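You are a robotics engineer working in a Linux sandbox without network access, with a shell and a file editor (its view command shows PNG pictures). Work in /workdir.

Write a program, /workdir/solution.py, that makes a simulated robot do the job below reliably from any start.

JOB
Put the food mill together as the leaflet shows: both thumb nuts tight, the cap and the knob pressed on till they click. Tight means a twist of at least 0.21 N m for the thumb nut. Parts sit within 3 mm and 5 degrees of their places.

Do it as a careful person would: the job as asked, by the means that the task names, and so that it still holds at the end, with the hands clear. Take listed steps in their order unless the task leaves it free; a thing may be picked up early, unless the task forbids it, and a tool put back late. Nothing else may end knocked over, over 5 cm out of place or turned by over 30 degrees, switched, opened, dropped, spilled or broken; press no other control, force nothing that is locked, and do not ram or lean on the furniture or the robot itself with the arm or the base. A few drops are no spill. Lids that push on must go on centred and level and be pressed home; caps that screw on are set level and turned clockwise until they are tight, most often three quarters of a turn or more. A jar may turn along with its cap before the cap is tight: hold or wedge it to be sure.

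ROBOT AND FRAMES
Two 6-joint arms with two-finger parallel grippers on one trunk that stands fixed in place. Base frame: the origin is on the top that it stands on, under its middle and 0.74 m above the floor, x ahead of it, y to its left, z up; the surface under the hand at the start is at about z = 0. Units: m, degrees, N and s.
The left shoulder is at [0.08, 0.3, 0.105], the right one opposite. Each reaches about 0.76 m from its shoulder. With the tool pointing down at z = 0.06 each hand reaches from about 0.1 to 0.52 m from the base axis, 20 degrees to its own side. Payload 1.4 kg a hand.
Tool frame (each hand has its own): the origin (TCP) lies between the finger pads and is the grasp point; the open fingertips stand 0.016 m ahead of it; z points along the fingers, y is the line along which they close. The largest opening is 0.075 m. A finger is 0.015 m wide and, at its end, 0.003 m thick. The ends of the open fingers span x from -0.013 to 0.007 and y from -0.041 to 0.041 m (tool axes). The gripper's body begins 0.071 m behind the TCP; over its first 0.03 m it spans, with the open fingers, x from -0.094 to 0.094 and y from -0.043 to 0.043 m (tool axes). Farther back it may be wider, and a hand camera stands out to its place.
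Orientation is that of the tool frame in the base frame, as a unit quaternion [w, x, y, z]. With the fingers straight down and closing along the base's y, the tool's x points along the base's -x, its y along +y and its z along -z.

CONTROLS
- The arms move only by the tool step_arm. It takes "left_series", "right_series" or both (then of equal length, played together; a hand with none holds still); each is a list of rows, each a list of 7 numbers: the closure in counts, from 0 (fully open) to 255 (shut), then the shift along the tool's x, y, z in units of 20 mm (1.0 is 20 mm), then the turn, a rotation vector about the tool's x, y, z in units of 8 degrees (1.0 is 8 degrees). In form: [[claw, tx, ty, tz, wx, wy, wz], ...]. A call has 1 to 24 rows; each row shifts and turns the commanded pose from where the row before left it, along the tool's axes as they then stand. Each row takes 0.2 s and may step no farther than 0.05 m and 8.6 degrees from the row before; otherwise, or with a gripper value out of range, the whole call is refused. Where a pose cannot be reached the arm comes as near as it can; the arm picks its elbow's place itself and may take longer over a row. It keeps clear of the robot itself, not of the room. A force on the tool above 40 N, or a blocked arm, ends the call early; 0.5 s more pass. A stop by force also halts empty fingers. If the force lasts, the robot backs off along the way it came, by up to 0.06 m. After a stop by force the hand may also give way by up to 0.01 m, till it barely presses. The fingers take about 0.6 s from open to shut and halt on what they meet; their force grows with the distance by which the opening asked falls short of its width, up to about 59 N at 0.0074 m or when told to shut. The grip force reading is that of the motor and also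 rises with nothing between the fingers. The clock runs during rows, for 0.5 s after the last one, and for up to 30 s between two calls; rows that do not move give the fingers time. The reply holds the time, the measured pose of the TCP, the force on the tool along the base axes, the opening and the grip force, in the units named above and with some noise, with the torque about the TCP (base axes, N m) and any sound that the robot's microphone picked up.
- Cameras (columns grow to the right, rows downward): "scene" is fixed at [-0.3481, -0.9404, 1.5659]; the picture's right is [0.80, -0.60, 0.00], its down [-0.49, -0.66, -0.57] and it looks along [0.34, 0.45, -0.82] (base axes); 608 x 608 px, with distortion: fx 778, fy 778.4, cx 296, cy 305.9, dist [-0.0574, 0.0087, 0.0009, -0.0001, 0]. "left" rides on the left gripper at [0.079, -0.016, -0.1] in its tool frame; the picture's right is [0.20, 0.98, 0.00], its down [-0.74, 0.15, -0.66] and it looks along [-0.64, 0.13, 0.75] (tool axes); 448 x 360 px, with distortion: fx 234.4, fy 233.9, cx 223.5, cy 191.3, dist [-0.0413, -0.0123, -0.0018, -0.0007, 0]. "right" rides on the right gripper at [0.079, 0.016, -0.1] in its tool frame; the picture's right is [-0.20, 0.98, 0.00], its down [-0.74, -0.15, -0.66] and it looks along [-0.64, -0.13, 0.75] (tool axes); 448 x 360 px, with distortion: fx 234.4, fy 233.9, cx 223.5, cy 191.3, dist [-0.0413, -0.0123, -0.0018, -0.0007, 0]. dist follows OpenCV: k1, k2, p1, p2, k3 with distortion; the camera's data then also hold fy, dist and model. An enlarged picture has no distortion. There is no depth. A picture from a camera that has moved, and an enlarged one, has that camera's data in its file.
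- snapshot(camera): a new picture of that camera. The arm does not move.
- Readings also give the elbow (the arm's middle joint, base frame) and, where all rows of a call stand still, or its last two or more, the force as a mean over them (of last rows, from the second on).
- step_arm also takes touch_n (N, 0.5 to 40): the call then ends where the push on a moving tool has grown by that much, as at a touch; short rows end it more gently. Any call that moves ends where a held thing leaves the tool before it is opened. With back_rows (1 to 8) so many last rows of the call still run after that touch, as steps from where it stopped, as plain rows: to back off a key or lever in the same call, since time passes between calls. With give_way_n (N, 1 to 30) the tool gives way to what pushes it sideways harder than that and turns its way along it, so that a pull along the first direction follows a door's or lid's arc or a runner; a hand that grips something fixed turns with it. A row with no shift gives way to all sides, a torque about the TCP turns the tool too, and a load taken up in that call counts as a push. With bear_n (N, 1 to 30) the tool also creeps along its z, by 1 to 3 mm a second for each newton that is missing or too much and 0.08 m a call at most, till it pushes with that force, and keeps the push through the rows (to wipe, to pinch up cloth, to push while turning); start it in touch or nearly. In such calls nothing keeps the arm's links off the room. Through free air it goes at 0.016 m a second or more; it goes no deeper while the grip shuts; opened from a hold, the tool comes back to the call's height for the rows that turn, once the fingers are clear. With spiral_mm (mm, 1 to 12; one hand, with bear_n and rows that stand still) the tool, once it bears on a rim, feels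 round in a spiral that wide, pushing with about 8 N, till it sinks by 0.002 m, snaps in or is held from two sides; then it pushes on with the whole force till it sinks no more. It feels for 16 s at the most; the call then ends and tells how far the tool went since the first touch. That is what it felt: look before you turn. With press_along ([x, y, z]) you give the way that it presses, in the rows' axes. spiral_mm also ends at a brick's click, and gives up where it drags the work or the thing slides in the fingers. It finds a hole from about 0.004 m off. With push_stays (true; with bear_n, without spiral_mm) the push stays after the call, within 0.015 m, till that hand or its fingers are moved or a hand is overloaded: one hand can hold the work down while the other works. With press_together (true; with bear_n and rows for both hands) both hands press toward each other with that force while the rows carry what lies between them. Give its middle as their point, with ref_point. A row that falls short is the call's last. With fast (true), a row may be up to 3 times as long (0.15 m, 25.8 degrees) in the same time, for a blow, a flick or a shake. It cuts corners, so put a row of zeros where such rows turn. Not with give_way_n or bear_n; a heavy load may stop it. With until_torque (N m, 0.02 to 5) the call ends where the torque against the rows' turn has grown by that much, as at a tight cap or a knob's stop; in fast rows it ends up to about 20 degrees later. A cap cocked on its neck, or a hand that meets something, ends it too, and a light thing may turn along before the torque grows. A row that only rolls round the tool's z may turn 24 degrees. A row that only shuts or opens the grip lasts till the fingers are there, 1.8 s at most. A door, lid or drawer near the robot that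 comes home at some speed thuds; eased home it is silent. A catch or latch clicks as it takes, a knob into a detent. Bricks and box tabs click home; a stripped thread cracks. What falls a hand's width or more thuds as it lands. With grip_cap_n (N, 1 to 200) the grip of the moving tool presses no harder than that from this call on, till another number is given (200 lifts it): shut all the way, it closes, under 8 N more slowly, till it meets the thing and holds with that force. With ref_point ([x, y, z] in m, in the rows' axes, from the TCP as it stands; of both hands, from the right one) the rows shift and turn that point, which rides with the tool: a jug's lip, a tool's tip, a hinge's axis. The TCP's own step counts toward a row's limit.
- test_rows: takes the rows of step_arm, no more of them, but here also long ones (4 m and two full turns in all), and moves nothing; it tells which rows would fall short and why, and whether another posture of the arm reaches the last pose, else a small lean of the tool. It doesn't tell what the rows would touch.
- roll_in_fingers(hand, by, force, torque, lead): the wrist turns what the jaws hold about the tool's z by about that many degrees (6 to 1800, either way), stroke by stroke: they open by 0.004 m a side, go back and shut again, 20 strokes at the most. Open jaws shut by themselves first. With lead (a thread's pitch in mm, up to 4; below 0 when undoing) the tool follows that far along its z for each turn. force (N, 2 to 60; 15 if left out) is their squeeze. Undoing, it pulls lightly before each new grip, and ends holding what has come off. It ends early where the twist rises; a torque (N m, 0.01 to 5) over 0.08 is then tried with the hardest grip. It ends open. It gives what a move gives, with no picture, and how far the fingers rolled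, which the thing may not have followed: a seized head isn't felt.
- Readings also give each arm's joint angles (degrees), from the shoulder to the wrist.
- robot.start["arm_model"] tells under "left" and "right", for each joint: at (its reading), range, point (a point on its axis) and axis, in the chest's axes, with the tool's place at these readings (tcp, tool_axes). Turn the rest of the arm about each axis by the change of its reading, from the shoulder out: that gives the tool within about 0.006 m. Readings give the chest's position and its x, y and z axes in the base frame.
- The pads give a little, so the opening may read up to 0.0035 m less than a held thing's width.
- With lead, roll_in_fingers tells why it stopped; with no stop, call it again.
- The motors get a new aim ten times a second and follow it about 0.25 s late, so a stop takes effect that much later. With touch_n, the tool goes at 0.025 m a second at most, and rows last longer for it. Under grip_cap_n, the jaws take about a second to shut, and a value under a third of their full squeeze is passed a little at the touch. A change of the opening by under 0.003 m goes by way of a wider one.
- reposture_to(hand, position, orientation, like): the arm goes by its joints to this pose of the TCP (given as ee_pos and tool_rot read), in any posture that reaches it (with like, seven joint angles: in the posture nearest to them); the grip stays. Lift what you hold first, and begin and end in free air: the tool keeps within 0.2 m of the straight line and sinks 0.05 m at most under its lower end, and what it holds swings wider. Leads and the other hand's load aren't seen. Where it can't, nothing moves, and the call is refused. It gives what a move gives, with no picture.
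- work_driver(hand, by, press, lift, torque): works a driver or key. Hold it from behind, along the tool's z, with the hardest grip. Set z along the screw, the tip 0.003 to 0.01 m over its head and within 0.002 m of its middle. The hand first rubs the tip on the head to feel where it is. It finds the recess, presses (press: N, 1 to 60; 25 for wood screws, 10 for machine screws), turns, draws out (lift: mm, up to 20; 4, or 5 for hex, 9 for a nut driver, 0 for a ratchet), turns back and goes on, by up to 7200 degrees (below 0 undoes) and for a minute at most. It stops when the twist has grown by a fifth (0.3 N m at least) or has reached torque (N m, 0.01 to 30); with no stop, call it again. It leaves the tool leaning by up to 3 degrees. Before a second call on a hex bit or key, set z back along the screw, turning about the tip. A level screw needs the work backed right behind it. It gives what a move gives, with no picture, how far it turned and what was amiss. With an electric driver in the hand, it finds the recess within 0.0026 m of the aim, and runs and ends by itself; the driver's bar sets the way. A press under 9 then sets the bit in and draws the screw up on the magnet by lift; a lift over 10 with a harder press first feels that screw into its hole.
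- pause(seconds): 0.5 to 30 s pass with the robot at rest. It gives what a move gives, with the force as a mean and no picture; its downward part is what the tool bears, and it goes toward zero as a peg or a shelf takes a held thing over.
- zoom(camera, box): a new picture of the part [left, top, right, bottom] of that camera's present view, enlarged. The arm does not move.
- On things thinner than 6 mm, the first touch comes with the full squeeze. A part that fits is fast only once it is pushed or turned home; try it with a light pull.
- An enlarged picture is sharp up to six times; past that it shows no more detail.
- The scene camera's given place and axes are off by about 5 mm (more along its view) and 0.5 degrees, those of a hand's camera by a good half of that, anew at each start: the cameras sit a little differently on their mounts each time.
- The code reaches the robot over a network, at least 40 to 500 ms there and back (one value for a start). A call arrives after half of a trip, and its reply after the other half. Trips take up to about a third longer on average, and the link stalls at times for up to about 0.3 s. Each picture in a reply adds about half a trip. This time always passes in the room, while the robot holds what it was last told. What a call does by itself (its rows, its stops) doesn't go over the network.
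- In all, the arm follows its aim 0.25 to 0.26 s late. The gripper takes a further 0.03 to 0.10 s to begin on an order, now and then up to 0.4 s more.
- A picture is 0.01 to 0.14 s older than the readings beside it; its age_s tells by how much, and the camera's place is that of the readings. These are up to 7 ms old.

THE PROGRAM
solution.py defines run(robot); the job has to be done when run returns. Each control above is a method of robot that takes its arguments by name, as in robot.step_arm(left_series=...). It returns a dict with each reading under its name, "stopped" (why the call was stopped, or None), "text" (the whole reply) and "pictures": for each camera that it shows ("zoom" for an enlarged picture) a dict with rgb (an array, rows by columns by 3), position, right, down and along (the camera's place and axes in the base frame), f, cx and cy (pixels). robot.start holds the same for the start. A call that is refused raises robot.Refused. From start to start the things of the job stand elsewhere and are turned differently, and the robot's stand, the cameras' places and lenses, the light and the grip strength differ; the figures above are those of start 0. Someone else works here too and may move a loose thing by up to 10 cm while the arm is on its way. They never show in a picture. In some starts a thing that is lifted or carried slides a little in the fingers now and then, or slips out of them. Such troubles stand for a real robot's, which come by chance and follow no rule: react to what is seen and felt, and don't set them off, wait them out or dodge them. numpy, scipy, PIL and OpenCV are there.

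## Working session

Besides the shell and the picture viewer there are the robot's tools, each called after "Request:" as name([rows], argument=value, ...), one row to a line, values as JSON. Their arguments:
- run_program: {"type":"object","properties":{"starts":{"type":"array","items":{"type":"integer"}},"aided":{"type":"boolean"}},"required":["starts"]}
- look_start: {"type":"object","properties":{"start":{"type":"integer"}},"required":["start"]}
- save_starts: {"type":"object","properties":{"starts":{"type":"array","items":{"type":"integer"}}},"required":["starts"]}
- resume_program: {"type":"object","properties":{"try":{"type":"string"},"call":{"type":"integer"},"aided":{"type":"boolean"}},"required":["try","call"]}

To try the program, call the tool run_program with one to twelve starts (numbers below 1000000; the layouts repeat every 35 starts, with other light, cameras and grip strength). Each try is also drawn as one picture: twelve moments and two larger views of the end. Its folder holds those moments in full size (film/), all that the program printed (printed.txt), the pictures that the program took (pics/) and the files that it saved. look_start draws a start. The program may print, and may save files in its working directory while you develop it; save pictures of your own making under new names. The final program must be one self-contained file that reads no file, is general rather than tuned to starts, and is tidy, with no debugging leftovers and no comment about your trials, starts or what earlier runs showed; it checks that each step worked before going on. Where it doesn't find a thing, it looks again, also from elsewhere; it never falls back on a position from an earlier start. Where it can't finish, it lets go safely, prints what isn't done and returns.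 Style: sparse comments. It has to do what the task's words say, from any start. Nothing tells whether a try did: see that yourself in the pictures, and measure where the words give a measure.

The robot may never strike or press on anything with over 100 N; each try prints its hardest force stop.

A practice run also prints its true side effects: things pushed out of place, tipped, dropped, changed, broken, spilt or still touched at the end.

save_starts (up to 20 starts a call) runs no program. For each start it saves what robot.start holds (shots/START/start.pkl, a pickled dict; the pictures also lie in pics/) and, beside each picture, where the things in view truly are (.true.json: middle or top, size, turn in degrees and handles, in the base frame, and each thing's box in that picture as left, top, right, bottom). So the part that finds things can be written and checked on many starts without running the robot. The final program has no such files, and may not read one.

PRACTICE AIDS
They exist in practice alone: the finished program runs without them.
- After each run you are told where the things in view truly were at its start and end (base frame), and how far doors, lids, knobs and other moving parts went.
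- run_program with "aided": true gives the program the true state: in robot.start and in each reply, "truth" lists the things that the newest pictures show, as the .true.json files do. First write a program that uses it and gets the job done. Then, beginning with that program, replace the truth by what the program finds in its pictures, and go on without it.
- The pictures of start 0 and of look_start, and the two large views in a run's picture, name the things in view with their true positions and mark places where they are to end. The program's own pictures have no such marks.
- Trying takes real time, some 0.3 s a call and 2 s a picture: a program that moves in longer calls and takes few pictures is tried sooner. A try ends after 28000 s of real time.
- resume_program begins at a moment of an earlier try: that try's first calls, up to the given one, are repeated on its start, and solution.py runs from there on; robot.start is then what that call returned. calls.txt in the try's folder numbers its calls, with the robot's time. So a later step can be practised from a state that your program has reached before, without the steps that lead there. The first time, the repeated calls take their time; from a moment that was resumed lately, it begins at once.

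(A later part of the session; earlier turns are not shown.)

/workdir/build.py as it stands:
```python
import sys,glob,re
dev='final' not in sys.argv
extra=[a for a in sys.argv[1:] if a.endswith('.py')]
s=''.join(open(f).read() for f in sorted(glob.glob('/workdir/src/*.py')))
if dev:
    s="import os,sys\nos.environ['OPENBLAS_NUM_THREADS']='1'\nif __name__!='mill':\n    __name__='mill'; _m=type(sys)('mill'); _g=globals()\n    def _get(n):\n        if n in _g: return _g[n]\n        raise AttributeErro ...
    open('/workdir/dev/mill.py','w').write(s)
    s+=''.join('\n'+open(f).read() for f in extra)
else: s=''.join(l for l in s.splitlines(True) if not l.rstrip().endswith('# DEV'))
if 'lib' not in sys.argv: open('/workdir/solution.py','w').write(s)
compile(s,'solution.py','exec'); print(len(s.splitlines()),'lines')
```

```bash
cd /workdir; python build.py >/dev/null; for s in 155 157 116 118; do echo "--- $s"; grep -n "TROUBLE\|CRASH\|nudge\|TRUE bef\|TRUE aft\|=== step\|GAVE\|later\|no plan\|stopped" runs/026_start$s/log.txt | sed -E 's/ c[0-9]+ / /; s/([0-9]\.[0-9][0-9][0-9])[0-9]+/\1/g; s/ +/ /g' | cut -c1-170; done
```

```text
--- 155
42: 197.6 #101 later nut inf
44: 232.9 #111 later nut inf
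45: 232.9 #111 TRUE before nut [ 264. -735. 9.] yaw 171.0 tilt 0 z [0.0, 0.018] ; nut [ 146. -290. 9.] yaw 98.0 tilt 0 z [0.0, 0.018]
46: 235.9 #112 nudge [ 0.143 -0.289 0.011] [ 0.148 -0.31 0.026] [ 0.148 -0.262 0.026] [-0.299 -0.299 -0.906]
47: 255.1 #119 nudged [-4.265 -4.695 3.163] [-0.7 -1.2 0.9]
48: 257.5 #121 TRUE after nut [ 264. -735. 9.] yaw 171.0 tilt 0 z [0.0, 0.018] ; nut [ 143. -252. 9.] yaw 93.0 tilt 0 z [0.0, 0.018]
50: 269.0 #131 later nut inf
59: 322.8 #164 === step 0 tube
80: 407.7 #211 === step 1 tube
104: 499.0 #265 === step 2 bowl
116: 566.0 #301 === step 3 hopper
129: 625.0 #335 TROUBLE the bowl is no longer on its seat 
132: 661.9 #351 === step 2 bowl
150: 724.5 #397 === step 3 hopper
174: 824.6 #465 GAVE UP test ends 
--- 157
43: 167.5 #93 later nut inf
44: 167.5 #93 later cap inf
46: 200.3 #104 later nut inf
47: 200.3 #104 TRUE before nut [ 154. -529. 12.] yaw -15.0 tilt 37 z [-0.007, 0.031] ; nut [ 146. -250. 9.] yaw 121.0 tilt 0 z [0.0, 0.018]
48: 202.8 #105 nudge [ 0.145 -0.252 0.01 ] [ 0.149 -0.275 0.026] [ 0.149 -0.227 0.026] [-0.224 -0.129 -0.966]
49: 214.0 #109 nudged [-1.815 -1.403 -0.864] [ 0.2 -1.1 -0.5]
50: 216.3 #111 TRUE after nut [ 154. -529. 12.] yaw -15.0 tilt 37 z [-0.007, 0.031] ; nut [ 150. -207. 9.] yaw 125.0 tilt 0 z [0.0, 0.018]
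52: 223.5 #120 later nut 10.257
54: 230.6 #127 later cap inf
55: 230.6 #127 TRUE before cap [ 143. -316. 9.] yaw 170.0 tilt 0 z [0.0, 0.017]
56: 232.2 #128 nudge [ 0.143 -0.319 0.009] [ 0.149 -0.297 0.026] [ 0.149 -0.345 0.026] [-0.423 0. -0.906]
57: 254.0 #135 nudged [-1.62 -0.251 -0.131] [0.7 2.1 0.3]
58: 256.2 #137 TRUE after cap [ 131. -353. 9.] yaw 143.0 tilt 0 z [0.0, 0.017]
60: 266.1 #146 later cap inf
63: 271.0 #151 TROUBLE the arm cannot get at the cap this way 
65: 284.1 #162 later cap inf
71: 323.7 #190 === step 0 tube
92: 386.2 #236 === step 1 tube
115: 468.2 #295 === step 2 bowl
127: 537.3 #337 === step 3 hopper
138: 587.9 #372 TROUBLE the bowl is no longer on its seat 
141: 613.9 #385 === step 2 bowl
158: 675.4 #433 === step 3 hopper
178: 754.9 #494 GAVE UP test ends 
--- 116
42: 188.3 #88 later cap inf
44: 226.7 #101 later cap inf
45: 226.7 #101 TRUE before cap [ 132. -351. 9.] yaw -170.0 tilt 0 z [0.0, 0.017]
46: 230.1 #102 nudge [ 0.132 -0.354 0.01 ] [ 0.14 -0.325 0.023] [ 0.14 -0.373 0.023] [-0.455 -0.455 -0.766]
47: 256.4 #110 nudged [-3.745 5.129 0.878] [1.4 6.9 0.3]
48: 259.1 #112 TRUE after cap [ 119. -376. 9.] yaw -178.0 tilt 0 z [0.0, 0.017]
50: 273.1 #122 later cap inf
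56: 337.7 #156 === step 0 tube
79: 414.2 #198 === step 1 tube
104: 528.8 #264 === step 2 bowl
116: 613.4 #304 === step 3 hopper
128: 686.8 #345 TROUBLE the bowl is no longer on its seat 
131: 722.2 #358 === step 2 bowl
148: 789.8 #402 === step 3 hopper
170: 899.6 #471 GAVE UP test ends 
--- 118
43: 171.6 #101 later nut inf
45: 202.0 #110 later nut inf
46: 202.0 #110 TRUE before nut [ 439. -437. 12.] yaw -135.0 tilt 29 z [-0.006, 0.03] ; nut [152. 4. 9.] yaw -74.0 tilt 0 z [0.0, 0.018]
47: 204.3 #111 nudge [0.151 0.003 0.01 ] [0.156 0.029 0.027] [ 0.144 -0.017 0.027] [ 0.062 -0.062 -0.996]
48: 218.1 #116 nudged [-1.145 0.378 0.506] [-1.5 3.6 -1. ]
49: 220.2 #118 TRUE after nut [ 439. -437. 12.] yaw -135.0 tilt 29 z [-0.006, 0.03] ; nut [142. -35. 9.] yaw -75.0 tilt 0 z [0.0, 0.018]
52: 242.8 #132 later nut 5.382
53: 242.8 #132 === step 0 tube
75: 316.0 #184 === step 1 tube
96: 379.8 #231 === step 2 bowl
109: 435.9 #268 === step 3 hopper
120: 486.1 #301 TROUBLE the bowl is no longer on its seat 
123: 510.5 #311 === step 2 bowl
149: 625.8 #401 === step 3 hopper
167: 696.6 #458 GAVE UP test ends 
```

```bash
cd /workdir; python build.py; rm -rf /tmp/src027; cp -r src /tmp/src027; df -h /workdir | tail -1; du -sh runs
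```

```text
2785 lines
/dev/vda        252G   29G   53G  36% /
27G	runs
```

Request:
run_program(starts=[210,212,217,220,221,222,223,224,226,228,229,230])

```text
start 210: the program ran to its end; ended at 1681 s after 1033 calls; force stops 0; side effects: none; picture: runs/027_start210/film.png
truly, at the start (base frame, m): catch bowl middle [0.392, -0.307, 0.039], turned -90.0 degrees; spacer tube middle [0.272, -0.247, 0.064], turned -90.0 degrees; spacer tube middle [0.207, -0.247, 0.064], turned -90.0 degrees; mill hopper middle [0.38, 0.223, 0.046], turned -90.0 degrees; sieve disc middle [0.232, 0.143, 0.028], turned -90.0 degrees; mill paddle middle [0.107, 0.132, 0.043], turned 144.0 degrees; thrust bush middle [0.169, -0.505, 0.014], turned 32.0 degrees; mill bridge middle [0.412, -0.062, 0.031], turned -90.0 degrees; mill crank middle [0.393, -0.437, 0.042], turned 0.0 degrees; thumb nut middle [0.145, -0.371, 0.009], turned -134.0 degrees; spindle cap middle [0.143, -0.288, 0.009], turned 28.0 degrees; crank knob middle [0.246, -0.511, 0.021], turned 105.0 degrees; red napkin middle [0.353, 0.462, 0.035]; linen basket middle [0.427, 0.473, 0.033], turned 0.0 degrees; blue tea towel middle [0.407, 0.494, 0.019]; green dish cloth middle [0.489, 0.477, 0.032]
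truly, at the end (base frame, m): mill hopper middle [0.257, -0.062, 0.097], turned -90.0 degrees; sieve disc middle [0.257, -0.062, 0.082], turned -120.0 degrees; mill paddle middle [0.257, -0.062, 0.117], turned 90.0 degrees; thrust bush middle [0.257, -0.062, 0.113], turned 154.0 degrees; mill bridge middle [0.257, -0.061, 0.132], turned -90.0 degrees; mill crank middle [0.257, -0.031, 0.154], turned 89.0 degrees; thumb nut middle [0.257, 0.04, 0.146], turned 38.0 degrees; thumb nut middle [0.257, -0.164, 0.146], turned 83.0 degrees; spindle cap middle [0.257, -0.062, 0.16], turned -18.0 degrees; crank knob middle [0.258, 0.001, 0.169], turned -153.0 degrees; red napkin middle [0.353, 0.462, 0.035]; blue tea towel middle [0.407, 0.494, 0.019]; linen basket middle [0.427, 0.473, 0.033], turned 0.0 degrees; mill foot middle [0.257, -0.062, 0.085], turned -90.0 degrees; green dish cloth middle [0.489, 0.477, 0.032]; mill board middle [0.322, -0.062, 0.016], turned -90.0 degrees
The food mill is put together.

start 212: the program ran to its end; ended at 1561 s after 977 calls; force stops 0; side effects: none; picture: runs/027_start212/film.png
truly, at the start (base frame, m): catch bowl middle [0.392, -0.207, 0.039], turned -90.0 degrees; spacer tube middle [0.272, -0.147, 0.064], turned -90.0 degrees; spacer tube middle [0.207, -0.147, 0.064], turned -90.0 degrees; mill hopper middle [0.38, 0.323, 0.046], turned -90.0 degrees; sieve disc middle [0.195, 0.293, 0.028], turned 144.0 degrees; mill paddle middle [0.166, 0.473, 0.044], turned 171.0 degrees; thrust bush middle [0.124, -0.242, 0.014], turned 110.0 degrees; mill bridge middle [0.412, 0.038, 0.031], turned -90.0 degrees; mill crank middle [0.393, -0.337, 0.042], turned 0.0 degrees; thumb nut middle [0.474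, -0.029, 0.025], turned -168.0 degrees; thumb nut middle [0.402, -0.109, 0.025], turned 2.0 degrees; spindle cap middle [0.23, -0.366, 0.025], turned -170.0 degrees; crank knob middle [0.108, -0.122, 0.021], turned -177.0 degrees; yellow t-shirt middle [0.608, -0.29, 0.039]; shirt basket middle [0.599, -0.3, 0.033], turned -90.0 degrees; red napkin middle [0.353, 0.562, 0.035]
truly, at the end (base frame, m): catch bowl middle [0.257, 0.038, 0.051], turned -13.0 degrees; spacer tube middle [0.257, 0.141, 0.075], turned -75.0 degrees; spacer tube middle [0.257, -0.064, 0.075], turned -91.0 degrees; mill hopper middle [0.256, 0.039, 0.097], turned -90.0 degrees; sieve disc middle [0.256, 0.039, 0.082], turned 105.0 degrees; mill paddle middle [0.256, 0.04, 0.117], turned 91.0 degrees; thrust bush middle [0.256, 0.04, 0.113], turned -69.0 degrees; mill bridge middle [0.257, 0.038, 0.132], turned -90.0 degrees; mill crank middle [0.256, 0.07, 0.154], turned 90.0 degrees; thumb nut middle [0.257, 0.14, 0.146], turned 147.0 degrees; thumb nut middle [0.257, -0.064, 0.146], turned 32.0 degrees; spindle cap middle [0.256, 0.04, 0.16], turned -50.0 degrees; crank knob middle [0.256, 0.102, 0.169], turned -114.0 degrees; red napkin middle [0.353, 0.562, 0.035]; blue tea towel middle [0.407, 0.594, 0.019]; linen basket middle [0.427, 0.573, 0.033], turned 0.0 degrees
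The food mill is put together.

start 217: the program ran to its end; ended at 1660 s after 1003 calls; force stops 0; side effects: none; picture: runs/027_start217/film.png
truly, at the start (base frame, m): catch bowl middle [0.402, -0.508, 0.039], turned -90.0 degrees; spacer tube middle [0.272, -0.447, 0.064], turned -90.0 degrees; spacer tube middle [0.207, -0.447, 0.064], turned -90.0 degrees; mill hopper middle [0.38, 0.023, 0.046], turned -90.0 degrees; sieve disc middle [0.205, -0.049, 0.028], turned 35.0 degrees; mill paddle middle [0.207, 0.093, 0.059], turned 2.0 degrees; thrust bush middle [0.134, -0.603, 0.011], turned 102.0 degrees; mill bridge middle [0.412, -0.262, 0.031], turned -90.0 degrees; mill crank middle [0.393, -0.637, 0.042], turned 0.0 degrees; thumb nut middle [0.138, -0.417, 0.009], turned -76.0 degrees; thumb nut middle [0.124, -0.486, 0.009], turned 57.0 degrees; spindle cap middle [0.174, -0.542, 0.025], turned -90.0 degrees; crank knob middle [0.31, -0.702, 0.021], turned 179.0 degrees; blue tea towel middle [0.407, 0.294, 0.019]; red napkin middle [0.353, 0.262, 0.035]; linen basket middle [0.427, 0.273, 0.033], turned 0.0 degrees
truly, at the end (base frame, m): catch bowl middle [0.257, -0.262, 0.051], turned 3.0 degrees; spacer tube middle [0.257, -0.16, 0.075], turned -43.0 degrees; spacer tube middle [0.257, -0.364, 0.075], turned -58.0 degrees; mill hopper middle [0.256, -0.262, 0.097], turned -90.0 degrees; sieve disc middle [0.256, -0.263, 0.082], turned -15.0 degrees; mill paddle middle [0.256, -0.263, 0.117], turned -94.0 degrees; thrust bush middle [0.256, -0.262, 0.113], turned -47.0 degrees; mill bridge middle [0.256, -0.262, 0.132], turned -90.0 degrees; mill crank middle [0.255, -0.232, 0.154], turned 92.0 degrees;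 thumb nut middle [0.257, -0.16, 0.146], turned -90.0 degrees; thumb nut middle [0.257, -0.364, 0.146], turned 93.0 degrees; spindle cap middle [0.256, -0.263, 0.16], turned -4.0 degrees; crank knob middle [0.254, -0.2, 0.169], turned -90.0 degrees; mill foot middle [0.257, -0.262, 0.085], turned -90.0 degrees; mill board middle [0.322, -0.262, 0.016], turned -90.0 degrees; red napkin middle [0.353, 0.262, 0.035]
The food mill is put together.

start 220: the program ran to its end; ended at 1701 s after 1049 calls; force stops 0; side effects: none; picture: runs/027_start220/film.png
truly, at the start (base frame, m): catch bowl middle [0.392, -0.507, 0.039], turned -90.0 degrees; spacer tube middle [0.272, -0.447, 0.064], turned -90.0 degrees; spacer tube middle [0.207, -0.447, 0.064], turned -90.0 degrees; mill hopper middle [0.38, 0.023, 0.046], turned -90.0 degrees; sieve disc middle [0.136, -0.054, 0.021], turned 113.0 degrees; mill paddle middle [0.188, 0.146, 0.059], turned 171.0 degrees; thrust bush middle [0.443, -0.718, 0.014], turned 177.0 degrees; mill bridge middle [0.412, -0.262, 0.031], turned -90.0 degrees; mill crank middle [0.393, -0.637, 0.042], turned 0.0 degrees; thumb nut middle [0.474, -0.256, 0.025], turned 53.0 degrees; thumb nut middle [0.139, -0.461, 0.015], turned 84.0 degrees; spindle cap middle [0.421, -0.408, 0.025], turned -140.0 degrees; crank knob middle [0.235, -0.74, 0.021], turned 39.0 degrees; blue tea towel middle [0.407, 0.294, 0.019]; red napkin middle [0.353, 0.262, 0.035]; linen basket middle [0.427, 0.273, 0.033], turned 0.0 degrees
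truly, at the end (base frame, m): catch bowl middle [0.257, -0.262, 0.051], turned 33.0 degrees; spacer tube middle [0.257, -0.161, 0.075], turned -30.0 degrees; spacer tube middle [0.256, -0.364, 0.075], turned -62.0 degrees; mill hopper middle [0.256, -0.263, 0.097], turned -90.0 degrees; sieve disc middle [0.255, -0.262, 0.082], turned 83.0 degrees; mill paddle middle [0.255, -0.262, 0.117], turned 90.0 degrees; thrust bush middle [0.255, -0.261, 0.113], turned -107.0 degrees; mill bridge middle [0.256, -0.261, 0.132], turned 90.0 degrees; mill crank middle [0.255, -0.231, 0.154], turned 90.0 degrees; thumb nut middle [0.257, -0.16, 0.146], turned -73.0 degrees; thumb nut middle [0.257, -0.364, 0.146], turned -132.0 degrees; spindle cap middle [0.255, -0.262, 0.16], turned -111.0 degrees; crank knob middle [0.255, -0.199, 0.169], turned 144.0 degrees; mill foot middle [0.257, -0.262, 0.085], turned -90.0 degrees; mill board middle [0.322, -0.262, 0.016], turned -90.0 degrees; red napkin middle [0.353, 0.262, 0.035]
The food mill is put together.

start 221: the program ran to its end; ended at 1706 s after 960 calls; force stops 0; side effects: none; picture: runs/027_start221/film.png
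truly, at the start (base frame, m): catch bowl middle [0.392, -0.507, 0.039], turned -90.0 degrees; spacer tube middle [0.272, -0.447, 0.064], turned -90.0 degrees; spacer tube middle [0.207, -0.447, 0.064], turned -90.0 degrees; mill hopper middle [0.38, 0.023, 0.046], turned -90.0 degrees; sieve disc middle [0.195, -0.05, 0.028], turned 28.0 degrees; mill paddle middle [0.178, 0.077, 0.059], turned 10.0 degrees; thrust bush middle [0.147, -0.596, 0.014], turned -84.0 degrees; mill bridge middle [0.412, -0.262, 0.031], turned -90.0 degrees; mill crank middle [0.393, -0.637, 0.042], turned 0.0 degrees; thumb nut middle [0.381, -0.734, 0.009], turned 91.0 degrees; thumb nut middle [0.142, -0.501, 0.009], turned 92.0 degrees; spindle cap middle [0.132, -0.351, 0.009], turned -170.0 degrees; crank knob middle [0.32, -0.699, 0.021], turned -17.0 degrees; blue tea towel middle [0.407, 0.294, 0.019]; red napkin middle [0.353, 0.262, 0.035]; linen basket middle [0.427, 0.273, 0.033], turned 0.0 degrees
truly, at the end (base frame, m): catch bowl middle [0.257, -0.262, 0.051], turned 41.0 degrees; spacer tube middle [0.256, -0.16, 0.075], turned -29.0 degrees; spacer tube middle [0.256, -0.364, 0.075], turned -61.0 degrees; mill hopper middle [0.256, -0.262, 0.097], turned -90.0 degrees; sieve disc middle [0.257, -0.263, 0.082], turned -15.0 degrees; mill paddle middle [0.256, -0.263, 0.117], turned -90.0 degrees; thrust bush middle [0.256, -0.264, 0.113], turned 81.0 degrees; mill bridge middle [0.256, -0.263, 0.132], turned -90.0 degrees; mill crank middle [0.256, -0.233, 0.154], turned 91.0 degrees; thumb nut middle [0.257, -0.364, 0.146], turned 81.0 degrees; thumb nut middle [0.257, -0.16, 0.146], turned 82.0 degrees; spindle cap middle [0.256, -0.263, 0.16], turned -33.0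 degrees; crank knob middle [0.255, -0.201, 0.169], turned 73.0 degrees; mill foot middle [0.257, -0.262, 0.085], turned -90.0 degrees; red napkin middle [0.353, 0.262, 0.035]; mill board middle [0.322, -0.262, 0.016], turned -90.0 degrees
The food mill is put together.

start 222: the program ran to its end; ended at 1548 s after 1019 calls; force stops 0; side effects: none; picture: runs/027_start222/film.png
truly, at the start (base frame, m): catch bowl middle [0.392, -0.307, 0.039], turned -90.0 degrees; spacer tube middle [0.272, -0.247, 0.064], turned -90.0 degrees; spacer tube middle [0.207, -0.247, 0.064], turned -90.0 degrees; mill hopper middle [0.342, 0.23, 0.046], turned -91.0 degrees; sieve disc middle [0.176, 0.353, 0.027], turned 11.0 degrees; mill paddle middle [0.112, 0.123, 0.043], turned -150.0 degrees; thrust bush middle [0.467, -0.157, 0.03], turned 105.0 degrees; mill bridge middle [0.412, -0.062, 0.031], turned -90.0 degrees; mill crank middle [0.393, -0.437, 0.042], turned 0.0 degrees; thumb nut middle [0.371, -0.534, 0.009], turned -67.0 degrees; thumb nut middle [0.308, -0.452, 0.025], turned 127.0 degrees; spindle cap middle [0.111, -0.454, 0.011], turned 86.0 degrees; crank knob middle [0.194, -0.524, 0.021], turned 57.0 degrees; red napkin middle [0.353, 0.462, 0.035]; linen basket middle [0.427, 0.473, 0.033], turned 0.0 degrees; green dish cloth middle [0.489, 0.477, 0.032]
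truly, at the end (base frame, m): catch bowl middle [0.257, -0.062, 0.051], turned -31.0 degrees; spacer tube middle [0.258, 0.04, 0.075], turned -41.0 degrees; spacer tube middle [0.256, -0.164, 0.075], turned -42.0 degrees; mill hopper middle [0.257, -0.061, 0.097], turned -91.0 degrees; sieve disc middle [0.256, -0.059, 0.082], turned -123.0 degrees; mill paddle middle [0.257, -0.06, 0.117], turned 178.0 degrees; thrust bush middle [0.256, -0.061, 0.113], turned 148.0 degrees; mill bridge middle [0.257, -0.061, 0.132], turned -90.0 degrees; mill crank middle [0.257, -0.029, 0.154], turned 89.0 degrees; thumb nut middle [0.257, -0.164, 0.146], turned -83.0 degrees; thumb nut middle [0.257, 0.04, 0.146], turned -176.0 degrees; spindle cap middle [0.257, -0.06, 0.16], turned 126.0 degrees; crank knob middle [0.258, 0.003, 0.169], turned 176.0 degrees; red napkin middle [0.353, 0.462, 0.035]; blue tea towel middle [0.407, 0.494, 0.019]; linen basket middle [0.427, 0.473, 0.033], turned 0.0 degrees
The food mill is put together.

start 223: the program ran to its end; ended at 2135 s after 1413 calls; force stops 0; side effects: none; picture: runs/027_start223/film.png
truly, at the start (base frame, m): catch bowl middle [0.392, -0.257, 0.039], turned -90.0 degrees; spacer tube middle [0.207, -0.197, 0.064], turned -90.0 degrees; mill hopper middle [0.38, 0.273, 0.046], turned -90.0 degrees; sieve disc middle [0.197, 0.195, 0.028], turned -55.0 degrees; mill paddle middle [0.207, 0.374, 0.059], turned 14.0 degrees; thrust bush middle [0.367, -0.442, 0.014], turned 24.0 degrees; mill bridge middle [0.412, -0.012, 0.031], turned -90.0 degrees; mill crank middle [0.393, -0.387, 0.042], turned 0.0 degrees; thumb nut middle [0.439, -0.437, 0.012], turned -135.0 degrees; thumb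 nut middle [0.152, 0.004, 0.009], turned -74.0 degrees; spindle cap middle [0.133, -0.332, 0.009], turned 23.0 degrees; crank knob middle [0.306, -0.475, 0.021], turned -178.0 degrees; yellow t-shirt middle [0.608, -0.34, 0.039]; shirt basket middle [0.599, -0.35, 0.033], turned -90.0 degrees; red napkin middle [0.353, 0.512, 0.035]; linen basket middle [0.427, 0.523, 0.033], turned 0.0 degrees
truly, at the end (base frame, m): catch bowl middle [0.257, -0.012, 0.051], turned -28.0 degrees; spacer tube middle [0.258, 0.09, 0.075], turned -55.0 degrees; spacer tube middle [0.257, -0.114, 0.075], turned -78.0 degrees; mill hopper middle [0.258, -0.011, 0.097], turned -90.0 degrees; sieve disc middle [0.258, -0.009, 0.082], turned -115.0 degrees; mill paddle middle [0.258, -0.009, 0.117], turned -84.0 degrees; thrust bush middle [0.258, -0.01, 0.113], turned 179.0 degrees; mill bridge middle [0.258, -0.011, 0.132], turned -90.0 degrees; mill crank middle [0.258, 0.022, 0.154], turned 90.0 degrees; thumb nut middle [0.257, -0.114, 0.146], turned -32.0 degrees; thumb nut middle [0.257, 0.09, 0.146], turned -127.0 degrees; spindle cap middle [0.258, -0.009, 0.16], turned 123.0 degrees; crank knob middle [0.258, 0.054, 0.169], turned -88.0 degrees; red napkin middle [0.353, 0.512, 0.035]; blue tea towel middle [0.407, 0.544, 0.019]; linen basket middle [0.427, 0.523, 0.033], turned 0.0 degrees
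The food mill is put together.

start 224: the program ran to its end; ended at 1707 s after 949 calls; force stops 0; side effects: none; picture: runs/027_start224/film.png
truly, at the start (base frame, m): catch bowl middle [0.392, -0.507, 0.039], turned -90.0 degrees; spacer tube middle [0.272, -0.447, 0.064], turned -90.0 degrees; spacer tube middle [0.207, -0.447, 0.064], turned -90.0 degrees; mill hopper middle [0.358, 0.02, 0.046], turned 180.0 degrees; sieve disc middle [0.157, -0.054, 0.025], turned -163.0 degrees; mill paddle middle [0.139, 0.082, 0.045], turned -125.0 degrees; thrust bush middle [0.209, -0.702, 0.014], turned -133.0 degrees; mill bridge middle [0.412, -0.262, 0.031], turned -90.0 degrees; mill crank middle [0.393, -0.637, 0.042], turned 0.0 degrees; thumb nut middle [0.13, -0.469, 0.009], turned -46.0 degrees; thumb nut middle [0.287, -0.664, 0.025], turned -48.0 degrees; spindle cap middle [0.294, -0.613, 0.025], turned -3.0 degrees; crank knob middle [0.112, -0.535, 0.021], turned -33.0 degrees; red napkin middle [0.353, 0.262, 0.035]; blue tea towel middle [0.407, 0.294, 0.019]; linen basket middle [0.427, 0.273, 0.033], turned 0.0 degrees
truly, at the end (base frame, m): catch bowl middle [0.258, -0.262, 0.051], turned 43.0 degrees; spacer tube middle [0.257, -0.161, 0.075], turned -16.0 degrees; spacer tube middle [0.257, -0.364, 0.075], turned -58.0 degrees; mill hopper middle [0.257, -0.262, 0.097], turned 90.0 degrees; sieve disc middle [0.256, -0.263, 0.082], turned 149.0 degrees; mill paddle middle [0.256, -0.262, 0.117], turned -179.0 degrees; thrust bush middle [0.256, -0.263, 0.113], turned -57.0 degrees; mill bridge middle [0.257, -0.261, 0.132], turned -90.0 degrees; mill crank middle [0.254, -0.231, 0.154], turned 92.0 degrees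; thumb nut middle [0.257, -0.16, 0.146], turned 35.0 degrees; thumb nut middle [0.257, -0.364, 0.146], turned -28.0 degrees; spindle cap middle [0.256, -0.262, 0.16], turned 74.0 degrees; crank knob middle [0.253, -0.199, 0.169], turned 73.0 degrees; mill foot middle [0.257, -0.262, 0.085], turned -90.0 degrees; mill board middle [0.322, -0.262, 0.016], turned -90.0 degrees; red napkin middle [0.353, 0.262, 0.035]
The food mill is put together.

start 226: the program ran to its end; ended at 1602 s after 953 calls; force stops 0; side effects: none; picture: runs/027_start226/film.png
truly, at the start (base frame, m): catch bowl middle [0.392, -0.507, 0.039], turned -90.0 degrees; spacer tube middle [0.272, -0.447, 0.064], turned -90.0 degrees; spacer tube middle [0.207, -0.447, 0.064], turned -90.0 degrees; mill hopper middle [0.407, 0.0, 0.046], turned 86.0 degrees; sieve disc middle [0.136, -0.069, 0.021], turned -11.0 degrees; mill paddle middle [0.12, 0.132, 0.046], turned -143.0 degrees; thrust bush middle [0.259, -0.639, 0.03], turned -19.0 degrees; mill bridge middle [0.412, -0.262, 0.031], turned -90.0 degrees; mill crank middle [0.393, -0.637, 0.042], turned 0.0 degrees; thumb nut middle [0.19, -0.608, 0.025], turned 27.0 degrees; thumb nut middle [0.206, -0.717, 0.009], turned 4.0 degrees; spindle cap middle [0.399, -0.731, 0.009], turned -36.0 degrees; crank knob middle [0.346, -0.735, 0.021], turned -87.0 degrees; red napkin middle [0.353, 0.262, 0.035]; blue tea towel middle [0.407, 0.294, 0.019]; linen basket middle [0.427, 0.273, 0.033], turned 0.0 degrees
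truly, at the end (base frame, m): catch bowl middle [0.257, -0.262, 0.051], turned 28.0 degrees; spacer tube middle [0.257, -0.16, 0.075], turned -33.0 degrees; spacer tube middle [0.257, -0.364, 0.075], turned -59.0 degrees; mill hopper middle [0.257, -0.263, 0.097], turned 90.0 degrees; sieve disc middle [0.258, -0.263, 0.082], turned -57.0 degrees; mill paddle middle [0.259, -0.263, 0.117], turned 86.0 degrees; thrust bush middle [0.259, -0.262, 0.113], turned 37.0 degrees; mill bridge middle [0.257, -0.262, 0.132], turned -90.0 degrees; mill crank middle [0.259, -0.232, 0.154], turned 90.0 degrees; thumb nut middle [0.257, -0.16, 0.146], turned 80.0 degrees; thumb nut middle [0.257, -0.364, 0.146], turned 15.0 degrees; spindle cap middle [0.259, -0.263, 0.16], turned 21.0 degrees; crank knob middle [0.259, -0.2, 0.169], turned 2.0 degrees; mill foot middle [0.257, -0.262, 0.085], turned -90.0 degrees; mill board middle [0.322, -0.262, 0.016], turned -90.0 degrees; red napkin middle [0.353, 0.262, 0.035]
The food mill is put together.

start 228: the program ran to its end; ended at 2294 s after 1271 calls; force stops 0; side effects: none; picture: runs/027_start228/film.png
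truly, at the start (base frame, m): catch bowl middle [0.392, -0.307, 0.039], turned -90.0 degrees; spacer tube middle [0.272, -0.247, 0.064], turned -90.0 degrees; spacer tube middle [0.207, -0.247, 0.064], turned -90.0 degrees; mill hopper middle [0.38, 0.223, 0.046], turned -90.0 degrees; sieve disc middle [0.202, 0.363, 0.024], turned -157.0 degrees; mill paddle middle [0.122, 0.024, 0.043], turned -178.0 degrees; thrust bush middle [0.494, -0.197, 0.011], turned -86.0 degrees; mill bridge middle [0.412, -0.062, 0.031], turned -90.0 degrees; mill crank middle [0.393, -0.437, 0.042], turned 0.0 degrees; thumb nut middle [0.22, -0.506, 0.009], turned 79.0 degrees; spindle cap middle [0.113, -0.236, 0.009], turned 140.0 degrees; crank knob middle [0.135, -0.126, 0.021], turned -23.0 degrees; red napkin middle [0.353, 0.462, 0.035]; linen basket middle [0.427, 0.473, 0.033], turned 0.0 degrees; green dish cloth middle [0.489, 0.477, 0.032]; blue tea towel middle [0.407, 0.494, 0.019]
truly, at the end (base frame, m): catch bowl middle [0.256, -0.063, 0.051], turned -44.0 degrees; spacer tube middle [0.257, 0.039, 0.075], turned -31.0 degrees; mill hopper middle [0.256, -0.062, 0.097], turned -90.0 degrees; sieve disc middle [0.257, -0.061, 0.082], turned 69.0 degrees; mill paddle middle [0.257, -0.061, 0.117], turned 179.0 degrees; thrust bush middle [0.257, -0.062, 0.113], turned -180.0 degrees; mill bridge middle [0.256, -0.061, 0.132], turned -90.0 degrees; mill crank middle [0.258, -0.092, 0.154], turned -90.0 degrees; thumb nut middle [0.256, -0.164, 0.146], turned 109.0 degrees; thumb nut middle [0.257, 0.04, 0.146], turned 171.0 degrees; spindle cap middle [0.257, -0.061, 0.16], turned -27.0 degrees; crank knob middle [0.257, -0.124, 0.169], turned -99.0 degrees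; red napkin middle [0.353, 0.462, 0.035]; blue tea towel middle [0.407, 0.494, 0.019]; linen basket middle [0.427, 0.473, 0.033], turned 0.0 degrees; mill foot middle [0.257, -0.062, 0.085], turned -90.0 degrees
The food mill is put together.

start 229: the program ran to its end; ended at 1761 s after 992 calls; force stops 0; side effects: none; picture: runs/027_start229/film.png
truly, at the start (base frame, m): catch bowl middle [0.392, -0.507, 0.039], turned -90.0 degrees; spacer tube middle [0.272, -0.447, 0.064], turned -90.0 degrees; spacer tube middle [0.207, -0.447, 0.064], turned -90.0 degrees; mill hopper middle [0.38, 0.023, 0.046], turned -90.0 degrees; sieve disc middle [0.14, -0.027, 0.022], turned -166.0 degrees; mill paddle middle [0.136, 0.121, 0.051], turned 139.0 degrees; thrust bush middle [0.145, -0.536, 0.011], turned -102.0 degrees; mill bridge middle [0.412, -0.262, 0.031], turned -90.0 degrees; mill crank middle [0.393, -0.637, 0.042], turned 0.0 degrees; thumb nut middle [0.45, -0.702, 0.009], turned -136.0 degrees; thumb nut middle [0.257, -0.723, 0.009], turned 34.0 degrees; crank knob middle [0.29, -0.649, 0.037], turned -26.0 degrees; blue tea towel middle [0.407, 0.294, 0.019]; red napkin middle [0.353, 0.262, 0.035]; linen basket middle [0.427, 0.273, 0.033], turned 0.0 degrees; green dish cloth middle [0.489, 0.277, 0.032]
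truly, at the end (base frame, m): catch bowl middle [0.257, -0.262, 0.051], turned 29.0 degrees; spacer tube middle [0.258, -0.16, 0.075], turned -29.0 degrees; spacer tube middle [0.257, -0.363, 0.075], turned -32.0 degrees; mill hopper middle [0.257, -0.261, 0.097], turned -90.0 degrees; sieve disc middle [0.256, -0.26, 0.082], turned -166.0 degrees; mill paddle middle [0.256, -0.26, 0.117], turned 90.0 degrees; thrust bush middle [0.256, -0.259, 0.113], turned -160.0 degrees; mill bridge middle [0.257, -0.261, 0.132], turned -90.0 degrees; mill crank middle [0.256, -0.229, 0.154], turned 90.0 degrees; thumb nut middle [0.257, -0.364, 0.146], turned -140.0 degrees; thumb nut middle [0.258, -0.16, 0.146], turned -173.0 degrees; spindle cap middle [0.256, -0.26, 0.16], turned -42.0 degrees; crank knob middle [0.256, -0.197, 0.169], turned 63.0 degrees; mill foot middle [0.257, -0.262, 0.085], turned -90.0 degrees; mill board middle [0.322, -0.262, 0.016], turned -90.0 degrees; red napkin middle [0.353, 0.262, 0.035]
The food mill is put together.

start 230: the program ran to its end; ended at 1462 s after 913 calls; force stops 0; side effects: none; picture: runs/027_start230/film.png
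truly, at the start (base frame, m): catch bowl middle [0.392, -0.507, 0.039], turned -90.0 degrees; spacer tube middle [0.272, -0.447, 0.064], turned -90.0 degrees; spacer tube middle [0.207, -0.447, 0.064], turned -90.0 degrees; mill hopper middle [0.38, 0.023, 0.046], turned -90.0 degrees; sieve disc middle [0.197, -0.05, 0.028], turned 114.0 degrees; mill paddle middle [0.141, 0.131, 0.052], turned -19.0 degrees; thrust bush middle [0.36, -0.395, 0.03], turned 126.0 degrees; mill bridge middle [0.412, -0.262, 0.031], turned -90.0 degrees; mill crank middle [0.393, -0.637, 0.042], turned 0.0 degrees; thumb nut middle [0.184, -0.653, 0.025], turned 57.0 degrees; thumb nut middle [0.282, -0.713, 0.009], turned 11.0 degrees; spindle cap middle [0.248, -0.649, 0.025], turned 77.0 degrees; crank knob middle [0.285, -0.511, 0.037], turned -131.0 degrees; red napkin middle [0.353, 0.262, 0.035]; blue tea towel middle [0.407, 0.294, 0.019]; linen basket middle [0.427, 0.273, 0.033], turned 0.0 degrees
truly, at the end (base frame, m): catch bowl middle [0.257, -0.261, 0.051], turned 44.0 degrees; spacer tube middle [0.258, -0.16, 0.075], turned -31.0 degrees; spacer tube middle [0.257, -0.364, 0.075], turned -62.0 degrees; mill hopper middle [0.257, -0.262, 0.097], turned -90.0 degrees; sieve disc middle [0.256, -0.262, 0.082], turned 59.0 degrees; mill paddle middle [0.255, -0.262, 0.117], turned -91.0 degrees; thrust bush middle [0.255, -0.262, 0.113], turned 114.0 degrees; mill bridge middle [0.257, -0.262, 0.132], turned -90.0 degrees; mill crank middle [0.255, -0.231, 0.154], turned 91.0 degrees; thumb nut middle [0.257, -0.16, 0.146], turned 126.0 degrees; thumb nut middle [0.257, -0.364, 0.146], turned -89.0 degrees; spindle cap middle [0.255, -0.262, 0.16], turned 151.0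 degrees; crank knob middle [0.254, -0.199, 0.169], turned -56.0 degrees; mill foot middle [0.257, -0.262, 0.085], turned -90.0 degrees; mill board middle [0.322, -0.262, 0.016], turned -90.0 degrees; red napkin middle [0.353, 0.262, 0.035]
The food mill is put together.
```

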